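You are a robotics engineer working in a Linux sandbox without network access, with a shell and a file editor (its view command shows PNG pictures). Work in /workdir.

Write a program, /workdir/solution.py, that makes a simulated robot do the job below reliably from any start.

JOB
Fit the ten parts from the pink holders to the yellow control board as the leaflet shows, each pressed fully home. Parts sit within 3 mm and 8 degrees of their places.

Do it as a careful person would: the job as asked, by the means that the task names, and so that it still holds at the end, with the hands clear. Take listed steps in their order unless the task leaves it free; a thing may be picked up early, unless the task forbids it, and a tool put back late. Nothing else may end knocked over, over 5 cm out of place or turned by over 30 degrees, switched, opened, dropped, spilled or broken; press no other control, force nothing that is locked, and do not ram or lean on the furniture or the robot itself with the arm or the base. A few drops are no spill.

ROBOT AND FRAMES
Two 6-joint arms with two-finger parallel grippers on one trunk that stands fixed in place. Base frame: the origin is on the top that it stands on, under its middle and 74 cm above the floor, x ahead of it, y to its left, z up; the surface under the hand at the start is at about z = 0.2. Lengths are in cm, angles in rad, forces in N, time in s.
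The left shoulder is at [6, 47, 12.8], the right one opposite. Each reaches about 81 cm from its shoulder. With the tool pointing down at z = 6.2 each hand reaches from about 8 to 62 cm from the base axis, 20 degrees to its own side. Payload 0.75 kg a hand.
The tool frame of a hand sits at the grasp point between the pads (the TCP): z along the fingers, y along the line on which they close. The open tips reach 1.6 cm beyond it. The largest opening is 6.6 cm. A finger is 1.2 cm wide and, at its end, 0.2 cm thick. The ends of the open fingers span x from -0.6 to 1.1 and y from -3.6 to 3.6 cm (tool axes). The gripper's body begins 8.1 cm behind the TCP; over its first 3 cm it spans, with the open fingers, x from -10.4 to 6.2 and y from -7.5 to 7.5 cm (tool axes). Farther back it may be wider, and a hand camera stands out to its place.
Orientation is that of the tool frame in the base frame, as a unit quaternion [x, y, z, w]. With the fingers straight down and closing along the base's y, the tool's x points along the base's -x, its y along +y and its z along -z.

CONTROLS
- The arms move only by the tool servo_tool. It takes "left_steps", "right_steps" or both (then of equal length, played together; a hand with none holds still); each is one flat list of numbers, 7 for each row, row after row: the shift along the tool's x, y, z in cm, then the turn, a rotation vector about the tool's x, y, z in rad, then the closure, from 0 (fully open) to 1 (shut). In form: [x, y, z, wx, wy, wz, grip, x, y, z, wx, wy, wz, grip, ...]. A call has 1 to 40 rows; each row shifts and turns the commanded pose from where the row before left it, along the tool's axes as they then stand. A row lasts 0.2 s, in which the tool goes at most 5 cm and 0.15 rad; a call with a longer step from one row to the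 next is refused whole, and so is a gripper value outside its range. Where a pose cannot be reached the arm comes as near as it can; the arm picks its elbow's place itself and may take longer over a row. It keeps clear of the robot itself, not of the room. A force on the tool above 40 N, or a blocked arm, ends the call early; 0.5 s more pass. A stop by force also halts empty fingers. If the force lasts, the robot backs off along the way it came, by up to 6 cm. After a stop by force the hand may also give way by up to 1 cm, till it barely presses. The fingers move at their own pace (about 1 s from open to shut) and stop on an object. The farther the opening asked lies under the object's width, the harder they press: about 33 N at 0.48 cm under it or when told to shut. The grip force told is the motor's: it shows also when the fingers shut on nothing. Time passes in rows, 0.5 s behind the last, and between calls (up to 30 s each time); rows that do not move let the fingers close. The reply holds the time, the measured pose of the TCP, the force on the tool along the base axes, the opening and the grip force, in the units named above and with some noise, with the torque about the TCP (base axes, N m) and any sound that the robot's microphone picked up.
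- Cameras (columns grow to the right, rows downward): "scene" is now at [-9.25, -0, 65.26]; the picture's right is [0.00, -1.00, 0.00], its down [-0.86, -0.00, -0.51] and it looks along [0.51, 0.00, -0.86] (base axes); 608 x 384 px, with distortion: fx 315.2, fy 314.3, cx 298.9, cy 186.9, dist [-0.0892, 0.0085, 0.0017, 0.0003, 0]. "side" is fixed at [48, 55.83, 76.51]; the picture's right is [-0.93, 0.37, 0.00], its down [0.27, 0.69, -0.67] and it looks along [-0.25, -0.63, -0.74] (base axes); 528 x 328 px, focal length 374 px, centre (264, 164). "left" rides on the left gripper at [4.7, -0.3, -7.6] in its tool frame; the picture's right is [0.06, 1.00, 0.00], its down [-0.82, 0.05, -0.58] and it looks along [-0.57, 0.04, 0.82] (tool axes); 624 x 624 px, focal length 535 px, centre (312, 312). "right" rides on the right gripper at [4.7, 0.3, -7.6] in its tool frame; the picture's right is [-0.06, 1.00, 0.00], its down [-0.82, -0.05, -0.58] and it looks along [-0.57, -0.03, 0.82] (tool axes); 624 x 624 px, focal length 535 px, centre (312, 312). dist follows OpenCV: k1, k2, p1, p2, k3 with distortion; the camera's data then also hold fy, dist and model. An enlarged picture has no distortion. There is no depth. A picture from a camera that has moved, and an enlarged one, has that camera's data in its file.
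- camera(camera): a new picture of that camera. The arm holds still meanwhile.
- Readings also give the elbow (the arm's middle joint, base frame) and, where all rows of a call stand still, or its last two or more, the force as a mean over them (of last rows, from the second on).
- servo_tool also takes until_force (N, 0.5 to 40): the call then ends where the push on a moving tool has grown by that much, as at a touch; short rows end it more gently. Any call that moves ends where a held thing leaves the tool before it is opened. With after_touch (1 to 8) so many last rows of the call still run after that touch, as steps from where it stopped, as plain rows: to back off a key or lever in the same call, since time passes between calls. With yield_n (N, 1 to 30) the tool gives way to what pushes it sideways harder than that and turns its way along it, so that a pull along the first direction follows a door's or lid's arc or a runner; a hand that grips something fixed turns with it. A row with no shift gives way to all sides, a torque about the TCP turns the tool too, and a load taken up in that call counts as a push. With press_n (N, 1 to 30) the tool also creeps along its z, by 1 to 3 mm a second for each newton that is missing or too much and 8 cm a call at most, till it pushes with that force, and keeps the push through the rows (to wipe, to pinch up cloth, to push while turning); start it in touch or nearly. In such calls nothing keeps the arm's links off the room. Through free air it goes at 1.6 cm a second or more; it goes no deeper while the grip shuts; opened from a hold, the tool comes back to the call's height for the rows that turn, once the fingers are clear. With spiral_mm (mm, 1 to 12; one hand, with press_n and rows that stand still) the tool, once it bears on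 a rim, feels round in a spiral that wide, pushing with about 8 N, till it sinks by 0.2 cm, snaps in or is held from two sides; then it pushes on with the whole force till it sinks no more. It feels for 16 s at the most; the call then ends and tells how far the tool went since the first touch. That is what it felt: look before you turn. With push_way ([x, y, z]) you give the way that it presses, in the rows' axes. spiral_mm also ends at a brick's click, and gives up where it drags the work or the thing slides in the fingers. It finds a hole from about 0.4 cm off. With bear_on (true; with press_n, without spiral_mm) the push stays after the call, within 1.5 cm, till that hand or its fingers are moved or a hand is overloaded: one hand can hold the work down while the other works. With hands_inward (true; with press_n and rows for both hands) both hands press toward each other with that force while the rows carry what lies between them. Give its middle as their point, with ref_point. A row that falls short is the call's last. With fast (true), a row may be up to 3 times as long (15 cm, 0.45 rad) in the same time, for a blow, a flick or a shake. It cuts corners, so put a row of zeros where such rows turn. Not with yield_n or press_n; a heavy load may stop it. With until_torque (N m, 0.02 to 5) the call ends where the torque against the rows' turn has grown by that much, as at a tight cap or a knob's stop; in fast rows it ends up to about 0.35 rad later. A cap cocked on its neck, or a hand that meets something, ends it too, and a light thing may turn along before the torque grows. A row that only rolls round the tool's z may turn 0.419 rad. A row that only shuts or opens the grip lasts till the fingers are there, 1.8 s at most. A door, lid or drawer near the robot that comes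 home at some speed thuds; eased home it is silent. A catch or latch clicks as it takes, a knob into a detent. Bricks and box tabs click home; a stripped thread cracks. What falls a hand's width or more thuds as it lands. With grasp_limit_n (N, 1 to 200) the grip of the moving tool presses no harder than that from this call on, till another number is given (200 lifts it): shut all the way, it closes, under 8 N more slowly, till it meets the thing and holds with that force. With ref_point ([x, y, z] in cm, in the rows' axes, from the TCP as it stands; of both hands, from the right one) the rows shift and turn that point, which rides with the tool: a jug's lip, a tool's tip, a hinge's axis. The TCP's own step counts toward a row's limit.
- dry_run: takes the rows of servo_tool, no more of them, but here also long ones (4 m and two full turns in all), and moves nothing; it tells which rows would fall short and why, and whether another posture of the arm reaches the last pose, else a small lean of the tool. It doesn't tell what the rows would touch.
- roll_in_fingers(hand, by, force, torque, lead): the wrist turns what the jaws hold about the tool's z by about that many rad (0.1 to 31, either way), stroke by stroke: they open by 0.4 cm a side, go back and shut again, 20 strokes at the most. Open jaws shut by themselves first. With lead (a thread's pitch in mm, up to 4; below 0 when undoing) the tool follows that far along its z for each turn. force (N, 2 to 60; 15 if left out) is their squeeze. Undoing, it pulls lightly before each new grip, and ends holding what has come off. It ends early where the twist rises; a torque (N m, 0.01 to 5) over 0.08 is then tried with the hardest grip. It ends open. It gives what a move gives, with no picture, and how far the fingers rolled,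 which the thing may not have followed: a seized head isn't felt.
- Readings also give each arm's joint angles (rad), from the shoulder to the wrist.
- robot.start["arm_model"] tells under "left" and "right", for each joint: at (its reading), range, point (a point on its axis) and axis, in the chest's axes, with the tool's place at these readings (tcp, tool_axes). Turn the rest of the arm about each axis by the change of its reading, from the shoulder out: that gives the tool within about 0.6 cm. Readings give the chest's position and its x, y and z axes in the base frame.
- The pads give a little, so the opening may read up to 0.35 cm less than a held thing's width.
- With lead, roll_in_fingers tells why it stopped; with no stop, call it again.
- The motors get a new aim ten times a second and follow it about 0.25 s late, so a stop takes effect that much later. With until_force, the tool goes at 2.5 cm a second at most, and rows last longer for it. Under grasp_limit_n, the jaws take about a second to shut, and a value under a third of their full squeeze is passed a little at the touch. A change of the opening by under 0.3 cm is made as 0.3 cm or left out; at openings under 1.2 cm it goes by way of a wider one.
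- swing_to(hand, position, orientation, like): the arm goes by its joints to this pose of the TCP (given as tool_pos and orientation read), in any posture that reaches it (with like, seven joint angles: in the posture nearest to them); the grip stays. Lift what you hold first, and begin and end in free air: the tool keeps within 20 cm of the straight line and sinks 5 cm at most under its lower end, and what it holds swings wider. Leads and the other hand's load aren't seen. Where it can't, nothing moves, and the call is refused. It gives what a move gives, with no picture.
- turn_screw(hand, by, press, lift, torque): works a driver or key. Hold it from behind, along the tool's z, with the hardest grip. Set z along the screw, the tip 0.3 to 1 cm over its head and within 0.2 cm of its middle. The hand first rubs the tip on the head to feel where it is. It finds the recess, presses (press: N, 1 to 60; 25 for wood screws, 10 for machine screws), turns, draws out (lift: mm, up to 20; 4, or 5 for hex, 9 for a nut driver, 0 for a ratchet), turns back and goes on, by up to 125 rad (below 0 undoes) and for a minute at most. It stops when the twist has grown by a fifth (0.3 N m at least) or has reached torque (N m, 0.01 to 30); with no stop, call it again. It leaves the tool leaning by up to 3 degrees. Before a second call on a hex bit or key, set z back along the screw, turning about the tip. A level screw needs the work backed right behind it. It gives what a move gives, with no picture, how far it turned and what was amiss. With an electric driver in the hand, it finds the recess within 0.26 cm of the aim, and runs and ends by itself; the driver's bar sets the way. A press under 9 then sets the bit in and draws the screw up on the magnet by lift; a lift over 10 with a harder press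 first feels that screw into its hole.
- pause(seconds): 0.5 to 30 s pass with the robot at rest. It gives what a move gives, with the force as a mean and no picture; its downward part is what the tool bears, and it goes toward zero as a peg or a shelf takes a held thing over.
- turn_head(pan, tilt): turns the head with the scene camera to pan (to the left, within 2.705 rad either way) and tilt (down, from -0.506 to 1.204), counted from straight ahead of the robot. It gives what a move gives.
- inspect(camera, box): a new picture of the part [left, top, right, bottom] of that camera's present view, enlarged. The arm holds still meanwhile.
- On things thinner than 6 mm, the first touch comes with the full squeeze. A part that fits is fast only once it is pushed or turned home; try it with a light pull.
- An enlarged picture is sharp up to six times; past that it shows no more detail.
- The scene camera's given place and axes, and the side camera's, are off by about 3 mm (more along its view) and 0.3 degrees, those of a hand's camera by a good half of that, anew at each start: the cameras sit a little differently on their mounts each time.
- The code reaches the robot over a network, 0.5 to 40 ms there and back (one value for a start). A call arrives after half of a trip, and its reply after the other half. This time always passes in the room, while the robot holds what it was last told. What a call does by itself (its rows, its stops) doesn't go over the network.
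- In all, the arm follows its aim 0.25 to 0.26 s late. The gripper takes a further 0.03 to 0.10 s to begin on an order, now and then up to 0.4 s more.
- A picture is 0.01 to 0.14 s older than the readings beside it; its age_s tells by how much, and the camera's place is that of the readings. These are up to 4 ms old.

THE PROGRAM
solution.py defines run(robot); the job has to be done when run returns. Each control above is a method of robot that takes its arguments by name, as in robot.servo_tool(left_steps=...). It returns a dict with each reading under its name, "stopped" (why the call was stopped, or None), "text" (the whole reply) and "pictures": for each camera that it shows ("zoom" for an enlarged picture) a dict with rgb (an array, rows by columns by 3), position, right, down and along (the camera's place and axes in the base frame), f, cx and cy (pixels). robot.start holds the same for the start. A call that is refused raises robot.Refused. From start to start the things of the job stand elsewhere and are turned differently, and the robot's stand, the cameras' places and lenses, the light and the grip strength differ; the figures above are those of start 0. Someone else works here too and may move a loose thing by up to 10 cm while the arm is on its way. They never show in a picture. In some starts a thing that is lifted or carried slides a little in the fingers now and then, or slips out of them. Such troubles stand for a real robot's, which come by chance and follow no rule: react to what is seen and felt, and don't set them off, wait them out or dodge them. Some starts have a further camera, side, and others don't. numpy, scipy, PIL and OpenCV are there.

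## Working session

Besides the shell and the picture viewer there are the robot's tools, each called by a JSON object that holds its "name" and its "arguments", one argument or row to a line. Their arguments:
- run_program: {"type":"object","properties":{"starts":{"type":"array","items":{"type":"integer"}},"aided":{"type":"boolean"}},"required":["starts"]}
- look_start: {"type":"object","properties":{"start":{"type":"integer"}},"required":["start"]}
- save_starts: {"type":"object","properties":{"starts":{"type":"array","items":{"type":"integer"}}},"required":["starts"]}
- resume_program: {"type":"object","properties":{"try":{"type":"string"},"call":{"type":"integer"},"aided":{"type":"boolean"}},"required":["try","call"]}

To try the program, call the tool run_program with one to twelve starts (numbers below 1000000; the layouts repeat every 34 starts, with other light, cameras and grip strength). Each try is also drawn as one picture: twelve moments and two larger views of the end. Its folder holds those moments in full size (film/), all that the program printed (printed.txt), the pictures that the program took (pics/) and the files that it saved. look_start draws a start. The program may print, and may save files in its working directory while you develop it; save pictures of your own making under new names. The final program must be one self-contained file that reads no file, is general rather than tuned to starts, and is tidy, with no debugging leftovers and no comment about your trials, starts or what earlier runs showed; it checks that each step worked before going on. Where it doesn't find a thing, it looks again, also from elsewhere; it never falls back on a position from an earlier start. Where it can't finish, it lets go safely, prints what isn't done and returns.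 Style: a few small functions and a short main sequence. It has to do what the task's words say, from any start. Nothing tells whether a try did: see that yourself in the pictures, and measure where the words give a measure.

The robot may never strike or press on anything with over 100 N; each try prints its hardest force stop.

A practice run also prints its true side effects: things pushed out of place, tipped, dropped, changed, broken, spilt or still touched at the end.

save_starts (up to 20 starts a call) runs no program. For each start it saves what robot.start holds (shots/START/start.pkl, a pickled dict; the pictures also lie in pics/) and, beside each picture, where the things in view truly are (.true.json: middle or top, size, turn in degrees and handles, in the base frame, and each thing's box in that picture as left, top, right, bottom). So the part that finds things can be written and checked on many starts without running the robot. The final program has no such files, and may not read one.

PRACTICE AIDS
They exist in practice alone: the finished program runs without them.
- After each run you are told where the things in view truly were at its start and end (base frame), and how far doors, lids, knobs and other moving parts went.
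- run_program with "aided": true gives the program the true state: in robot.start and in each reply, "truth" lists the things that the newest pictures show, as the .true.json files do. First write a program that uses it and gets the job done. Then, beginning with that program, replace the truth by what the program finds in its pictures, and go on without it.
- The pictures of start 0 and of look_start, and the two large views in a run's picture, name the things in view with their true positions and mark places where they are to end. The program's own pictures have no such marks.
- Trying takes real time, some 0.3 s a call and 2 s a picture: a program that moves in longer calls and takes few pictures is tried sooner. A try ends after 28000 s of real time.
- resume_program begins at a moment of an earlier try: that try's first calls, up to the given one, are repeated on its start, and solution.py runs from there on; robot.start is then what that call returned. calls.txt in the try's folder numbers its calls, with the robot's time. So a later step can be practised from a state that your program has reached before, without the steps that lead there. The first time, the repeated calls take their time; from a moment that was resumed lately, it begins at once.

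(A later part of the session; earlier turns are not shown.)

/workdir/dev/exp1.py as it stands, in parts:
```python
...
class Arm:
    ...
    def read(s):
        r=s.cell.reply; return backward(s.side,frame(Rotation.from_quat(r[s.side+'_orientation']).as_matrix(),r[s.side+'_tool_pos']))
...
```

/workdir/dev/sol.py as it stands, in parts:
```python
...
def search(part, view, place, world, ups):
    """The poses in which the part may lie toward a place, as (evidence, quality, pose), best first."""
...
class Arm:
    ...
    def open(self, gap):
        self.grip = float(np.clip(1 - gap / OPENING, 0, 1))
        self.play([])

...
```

```bash
cd /workdir; for s in 68 70 75 77 78; do echo "== $s"; grep -n -B5 "SETBACK.*\(missed\|seemed\|lost\)" runs/036_start$s/dbg.txt | grep -v -e stock -e CK -e plans -e hue -e sighting -e leaflet | sed 's/^[0-9]*[-:]//; s/  */ /g; s/\[ /[/g; s/^\[\([0-9]*\) [^]]*\]/\1/' | cut -c1-140; done
```

```text
== 68
692 #242 examine grey plug 0.53 [2.86 2.45 2.31 1.83 1.55] true [36.4, 7.5, 0.9] err [-15.87 8.85 2.18] yaw 50 tilt 61/90
694 #243 track grey plug 0.16 [-0.14] true [36.4, 7.5, 0.9] err [-15.47 8.17 2.02] yaw -47 tilt 98/90
694 #244 track grey plug 0.39 [-0.46] true [36.4, 7.5, 0.9] err [-15.65 8.4 1.89] yaw 136 tilt 96/90
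694 #245 track grey plug 0.26 [-0.46] true [36.4, 7.5, 0.9] err [-15.42 7.9 1.58] yaw 135 tilt 97/90
694 verdict [0.39 0.26] [1.89 -0.86]
== 70
139 held [0.74 -0. 2.96] 2.79
143 #69 track green fuse 0.74 [] true [14.7, -0.1, 9.9] err [0.37 0.05 -0.09] yaw -0 tilt 43/41
145 #70 track green fuse 0.88 [] true [14.7, -0.1, 9.9] err [0.39 0. -0.03] yaw -0 tilt 44/41
147 grasp [0.02 0.11 0.07 0. 0. -0. ]
148 gap 3.51 2.90
-
176 #77 examine green fuse 0.78 [18.22 10.07 4.52 2.44 2.44] true [14.3, -0.9, 0.4] err [0.31 0.06 0.02] yaw 0 tilt 87/88
178 #78 track green fuse 0.05 [] true [17.2, -7.7, 0.4] err [-2.89 6.87 -0.03] yaw -1 tilt 87/88
178 #79 track green fuse 0.78 [] true [14.3, -0.9, 0.4] err [0.31 0.05 -0.02] yaw 0 tilt 87/88
178 #80 track green fuse 0.04 [] true [17.2, -7.7, 0.4] err [-2.88 6.82 -0.06] yaw -1 tilt 87/88
178 verdict [0.78 0.04] [18.65 -14.67]
-
268 pick right 6.00 3.39 4.80 [-1. 0.01 0. ] [1.39 0.24 0.45]
273 #111 track red fuse 0.86 [] true [42.0, -10.3, 0.6] err [0.35 -0.02 -0.22] yaw -0 tilt 88/88
275 #112 track red fuse 0.83 [] true [42.0, -10.3, 0.6] err [0.35 -0.02 -0.23] yaw -0 tilt 88/88
278 grasp [-0.07 0.03 0.05 0. 0. 0. ]
279 gap 2.01 3.39
== 75
208 #86 examine red fuse 0.80 [21.3 7.62 3.81 3.19 2.89] true [22.9, -28.5, 0.6] err [-0.28 0.29 -0.11] yaw 1 tilt 90/88
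210 #87 track red fuse 0.05 [] true [16.8, -22.5, 0.4] err [6.42 -5.53 -0.3 ] yaw 6 tilt 90/88
210 #88 track red fuse 0.80 [] true [22.9, -28.5, 0.6] err [-0.26 0.32 -0.21] yaw 1 tilt 89/88
210 #89 track red fuse 0.05 [] true [16.8, -22.5, 0.4] err [6.13 -5.38 -0.22] yaw 5 tilt 89/88
210 verdict [0.8 0.05] [22.03 -15.26]
== 77
821 #260 examine display 0.47 [10.12 9.64 8.35 8.31 7.71] true [21.5, -16.1, 1.2] err [0.8 -0.67 -0.03] yaw -177 tilt 176/91
823 #261 track display 0.33 [-0.83] true [21.5, -16.1, 1.2] err [-0.05 -0.15 -0.03] yaw 3 tilt 172/91
823 #262 track display 0.50 [-3.61] true [21.5, -16.1, 1.2] err [0.1 -0.74 -0.27] yaw 4 tilt 175/91
823 #263 track display 0.34 [-3.61] true [21.5, -16.1, 1.2] err [-0.38 -0.39 -0.24] yaw 4 tilt 173/91
823 verdict [0.5 0.34] [10.54 1.67]
== 78
186 pick right 2.59 2.90 4.30 [-1. 0. -0.02] [1.26 0. 1.34]
191 #71 track red fuse 0.87 [] true [39.5, -8.2, 0.6] err [0.01 -0.44 -0.12] yaw -0 tilt 90/88
193 #72 track red fuse 0.10 [] true [42.5, -8.4, 0.6] err [-3.36 -0.05 -0.04] yaw 3 tilt 91/88
```

```bash
cd /workdir; python3 - <<'E'
import glob,re
for f in sorted(glob.glob('runs/03[346]*/dbg.txt')):
    L=open(f).read().splitlines(); part=None
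    for i,l in enumerate(L):
        m=re.search(r'examine (\D+?\d?) \d\.',l)
        if m: part=m[1]
        m=re.search(r'\] pick (\w+) ([\d.]+) ([\d.]+) ([\d.]+) (.*)',l)
        if m and m[3] in('3.39','2.50','3.60','2.10','1.60','4.10'):
            g=next((x.split('gap')[1] for x in L[i:i+8] if '] gap' in x),None); s=next((x.split('SETBACK')[1] for x in L[i:i+24] if 'SETBACK' in x),'')
            print(f[5:16],part,m[2],m[3],m[4],re.sub(' +',' ',m[5]),g,s)
E
```

```text
033_start49 green plug 6.09 2.50 3.90 [-1. 0. 0.] [ 1.45 -0.25 0.45]  2.38 2.50 
033_start53 green plug 5.67 2.50 3.90 [-1. -0.02 0. ] [1. 0.27 0.45]  2.38 2.50 
033_start53 grey plug 6.33 2.50 3.90 [-1. -0.02 0. ] [ 1.7 -0.22 0.45]  2.38 2.50 
033_start54 green fuse 7.11 3.39 4.80 [-1. -0. 0.] [1.38 0.25 0.45]  3.30 3.39 
033_start54 red fuse 7.14 3.39 4.80 [-1. 0. 0.] [1.39 0.25 0.45]  3.30 3.39 
033_start55 red fuse 8.97 3.39 4.10 [-0.98 -0.19 0. ] [1.63 0.57 0.45]  3.27 3.39 
033_start55 grey plug 7.38 2.50 3.90 [-1. 0.03 0. ] [ 1.24 -0.28 0.45]  2.39 2.50 
033_start55 knob 6.99 1.60 3.00 [-0.9 -0.43 0. ] [1.63 0.5 0.8 ]  1.52 1.60 
033_start57 green plug 5.64 2.50 3.90 [-1. 0.02 0. ] [ 1.25 -0.27 0.45]  2.38 2.50 
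033_start57 grey plug 5.76 2.50 3.90 [-1. -0.02 0. ] [1.45 0.27 0.45]  1.57 2.50  missed the grey plug
033_start57 grey plug 6.16 2.50 3.90 [-1. 0.01 0. ] [ 1.12 -0.27 0.45]  2.41 2.50 
034_start58 green plug 6.16 2.50 3.90 [-1. -0.01 0. ] [ 1.25 -0.23 0.45]  2.39 2.50 
034_start59 red fuse 8.75 3.39 4.80 [-0.98 -0.18 0. ] [1.44 0.51 0.45]  3.30 3.39 
034_start60 green plug 6.05 2.50 3.90 [-1. -0.02 0. ] [ 1.45 -0.23 0.45]  1.61 2.50  missed the green plug
034_start60 green plug 6.05 2.50 3.90 [-1. -0.03 0. ] [1.44 0.29 0.45]  2.38 2.50 
034_start61 relay K1 8.80 3.60 5.00 [0.08 1. 0. ] [ 0.13 -1.51 0.7 ]  3.50 3.60 
034_start62 green fuse 8.71 3.39 4.80 [-0.99 -0.17 0. ] [1.73 0.04 0.45]  3.28 3.39 
034_start63 red fuse 7.38 3.39 4.80 [-1. -0.02 0. ] [1.51 0.28 0.45]  2.03 3.39  missed the red fuse
034_start63 red fuse 6.73 3.39 4.80 [-1. 0.01 0. ] [ 1.38 -0.27 0.45]  3.30 3.39 
034_start65 green plug 6.55 2.50 3.90 [-1. 0.02 0. ] [1. 0.23 0.45]  2.37 2.50 
034_start88 green fuse 8.08 3.39 4.80 [-0.98 -0.19 0. ] [1.43 0.53 0.45]  2.02 3.39  missed the green fuse
034_start88 green fuse 7.17 3.39 4.80 [-1. -0.01 0. ] [ 1.39 -0.23 0.45]  3.29 3.39 
034_start88 red fuse 7.40 3.39 4.10 [-1. 0.01 0. ] [1.52 0.24 0.45]  3.27 3.39 
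036_start69 green fuse 7.90 3.39 4.80 [-1. 0.03 0. ] [1.39 0.21 0.45]  3.30 3.39 
036_start70 red fuse 6.00 3.39 4.80 [-1. 0.01 0. ] [1.39 0.24 0.45]  2.01 3.39  missed the red fuse
036_start70 red fuse 6.09 3.39 4.80 [-1. 0.02 0. ] [ 1.26 -0.27 0.45]  3.30 3.39 
036_start70 grey plug 7.52 2.50 3.90 [-1. 0.06 0. ] [ 1.43 -0.34 0.45]  2.37 2.50 
036_start73 relay K2 5.90 3.60 5.00 [-0.02 1. 0. ] [ 0.28 -1.49 0.7 ]  3.51 3.60 
036_start73 green plug 6.24 2.50 3.90 [-1. -0.01 0. ] [ 1.25 -0.24 0.45]  2.38 2.50 
036_start75 green fuse 7.75 3.39 4.80 [-1. 0.08 0. ] [ 1.49 -0.37 0.45]  3.28 3.39 
036_start77 relay K1 8.56 3.60 5.00 [0.7 0.71 0. ] [-0.24 -1.77 0.7 ]  3.49 3.60 
```

```bash
cd /workdir; for r in runs/036*; do python3 dev/ins.py $(basename $r) | awk -F'|' '{n=gsub("/","/",$3); if (n>1 || $0 ~ /card/) print}'; done | cut -c1-170
```

```text
541 controller card 0.62   right 1.52 5.00 6.40    0.20/5 (0.44)   tilt 1/1   ['-0.05 0.85:17T'] 
632 green plug 0.74   right 3.78 3.00 4.40 > 1.40 1.40   -0.02/1 0.16/3 (0.35)   tilt 0/1 0/1   ['0.08 0.84:17T'] 
535 controller card 0.72   right 1.25 5.00 6.40    0.21/1 (0.80)   tilt 1/1   ['-0.03 0.78:17T'] 
612 green plug 0.73   left 3.80 3.00 4.40 > 2.43 1.40   -0.05/5 -0.04/2 0.12/1 (0.24)   tilt 1/0 1/2 0/1   ['0.10 0.92:30T'] 
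900 knob 0.83   right 7.45 2.01 3.40 > 4.72 2.01   -0.04/2 0.79/5   tilt 0/1 0/1   ['0.01 0.75:33T']
323 red fuse 0.71   right 6.09 3.39 4.80 > 1.91 2.90   0.09/3 (0.09) 0.38/1   tilt 0/1 0/1   ['0.03 0.80:26T'] 
637 controller card 0.70   right 1.51 5.00 6.40    0.17/1 (0.42)   tilt 0/2   ['-0.06 0.84:17T'] 
522 controller card 0.64   right 1.50 5.00 6.40    0.19/1 (0.71)   tilt 0/1   ['-0.04 0.83:17T'] 
601 green plug 0.67   left 3.52 3.00 4.40 > 2.23 1.40   -0.04/2 -0.02/5 0.14/2 (0.30)   tilt 1/2 1/1 0/2   ['0.05 0.49:26T'] 
798 display 0.75   right 2.54 4.60 6.00 > 1.59 2.20   0.03/3 (0.05) 0.02/2 0.21/1 (0.51)   tilt 1/2 0/2 1/2   ['-0.00 0.89:17T'] 
547 controller card 0.81   right 1.31 5.00 6.40    0.11/1 (0.79)   tilt 1/0   ['-0.06 0.84:17T'] 
706 grey plug 0.66   left 3.75 2.25 3.60 > 1.49 1.40   0.02/2 0.07/1 (0.24)   tilt 1/0 1/1   ['0.09 0.88:26T'] 
140 green fuse 0.74   left 4.62 2.90 4.30 > 2.48 0.87   0.02/3 0.31/3   tilt 1/1 0/0   ['0.23 0.81:33F', '0.01 0.80:27T'] 
420 relay K1 0.63   left 7.15 2.60 4.00 > 4.76 2.60   -0.02/5 0.21/2 (0.68)   tilt 1/1 1/1   ['0.04 0.91:17T'] 
575 controller card 0.73   right 1.25 5.00 6.40    0.21/4 (0.78)   tilt 1/0   ['-0.04 0.74:17T'] 
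221 red fuse 0.61   right 2.59 2.90 4.30 > 1.24 0.87   -0.01/1 -0.01/2 0.36/2   tilt 4/4 1/2 0/2   ['0.04 0.78:30T'] 
363 orange fuse 0.62   left 2.94 2.90 4.30 > 1.29 0.87   0.02/2 -0.05/1 0.11/2 (0.71)   tilt 1/1 2/2 0/0   ['0.01 0.73:22T'] 
595 controller card 0.78   right 1.52 5.00 6.40    0.23/0 (0.82)   tilt 1/1   ['-0.03 0.72:17T'] 
665 green plug 0.70   left 3.79 3.00 4.40 > 2.22 1.40   -0.02/1 0.10/3 (0.27)   tilt 1/3 0/2   ['0.09 0.83:22T'] 
555 controller card 0.65   right 1.54 5.00 6.40    0.20/1 (0.80)   tilt 1/1   ['-0.04 0.82:17T'] 
628 green plug 0.71   right 2.06 3.00 4.40 > 1.20 1.40   -0.08/2 0.09/1 (0.32)   tilt 1/1 1/1   ['0.08 0.85:17T'] 
501 controller card 0.69   right 1.54 5.00 6.40    0.25/3   tilt 2/1   ['-0.04 0.81:17T'] 
426 relay K1 0.69   right 8.56 3.60 5.00 > 2.67 2.60   -0.09/2 0.01/5 0.13/4 (0.68)   tilt 1/0 1/0 0/0   ['0.02 0.80:17T'] 
617 controller card 0.70   right 1.52 5.00 6.40    0.28/2   tilt 1/1   ['-0.06 0.83:17T'] 
537 controller card 0.79   right 1.54 5.00 6.40    0.29/2   tilt 0/1   ['-0.01 0.73:17T'] 
539 controller card 0.74   right 1.60 5.00 6.40    0.23/2 (0.81)   tilt 1/1   ['-0.03 0.85:17T'] 
```

```bash
cd /workdir && ls && ls runs | tail -20 && df -h . | tail -1 && cat build.py && wc -l src/*.py solution.py
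```

```text
build.py
data
dev
old
pics
runs
shots
solution.py
src
start0
tmp
tools_montage.py
034_start64
034_start65
034_start66
034_start67
034_start85
034_start88
035_start111
035_start112
036_start68
036_start69
036_start70
036_start71
036_start72
036_start73
036_start74
036_start75
036_start76
036_start77
036_start78
036_start79
/dev/vda        252G   13G   69G  16% /
import glob,sys,re
src=''.join(open(f).read() for f in sorted(glob.glob('/workdir/src/*.py')))
if 'final' in sys.argv:
    src=''.join(l for l in src.splitlines(True) if '#DBG' not in l)
    open('/workdir/solution.py','w').write(src.rstrip()+'\n')
else:
    open('/workdir/dev/sol.py','w').write(src)
    open('/workdir/solution.py','w').write(src+''.join(open(f'/workdir/dev/{a}.py').read() for a in sys.argv[1:]))
   133 src/10_geometry.py
   101 src/20_solids.py
   124 src/30_models.py
   280 src/40_vision.py
   269 src/50_arm.py
   217 src/60_cell.py
   189 src/70_plans.py
   411 src/80_skills.py
    64 src/90_main.py
  1788 solution.py
  3576 total
```

```bash
cd /workdir && python3 build.py final && grep -n -i "dbg\|/workdir\|truth\|open(" solution.py; cmp solution.py old/final_035.py && echo same; rm -rf runs/036*/pics
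```

```text
708:    def open(self, gap):
1322:        arm.open(OPENING)
1376:    arm.open(OPENING)
1404:    arm.open(grasp.opening)
1416:    arm.open(0)
1418:        arm.open(grasp.opening)
1481:    arm.open(min(OPENING, arm.gap + spare))
1527:    arm.other.open(OPENING)
1638:    arm.open(0)
1646:    arm.open(OPENING)
1681:    arm.open(OPENING)
same
```

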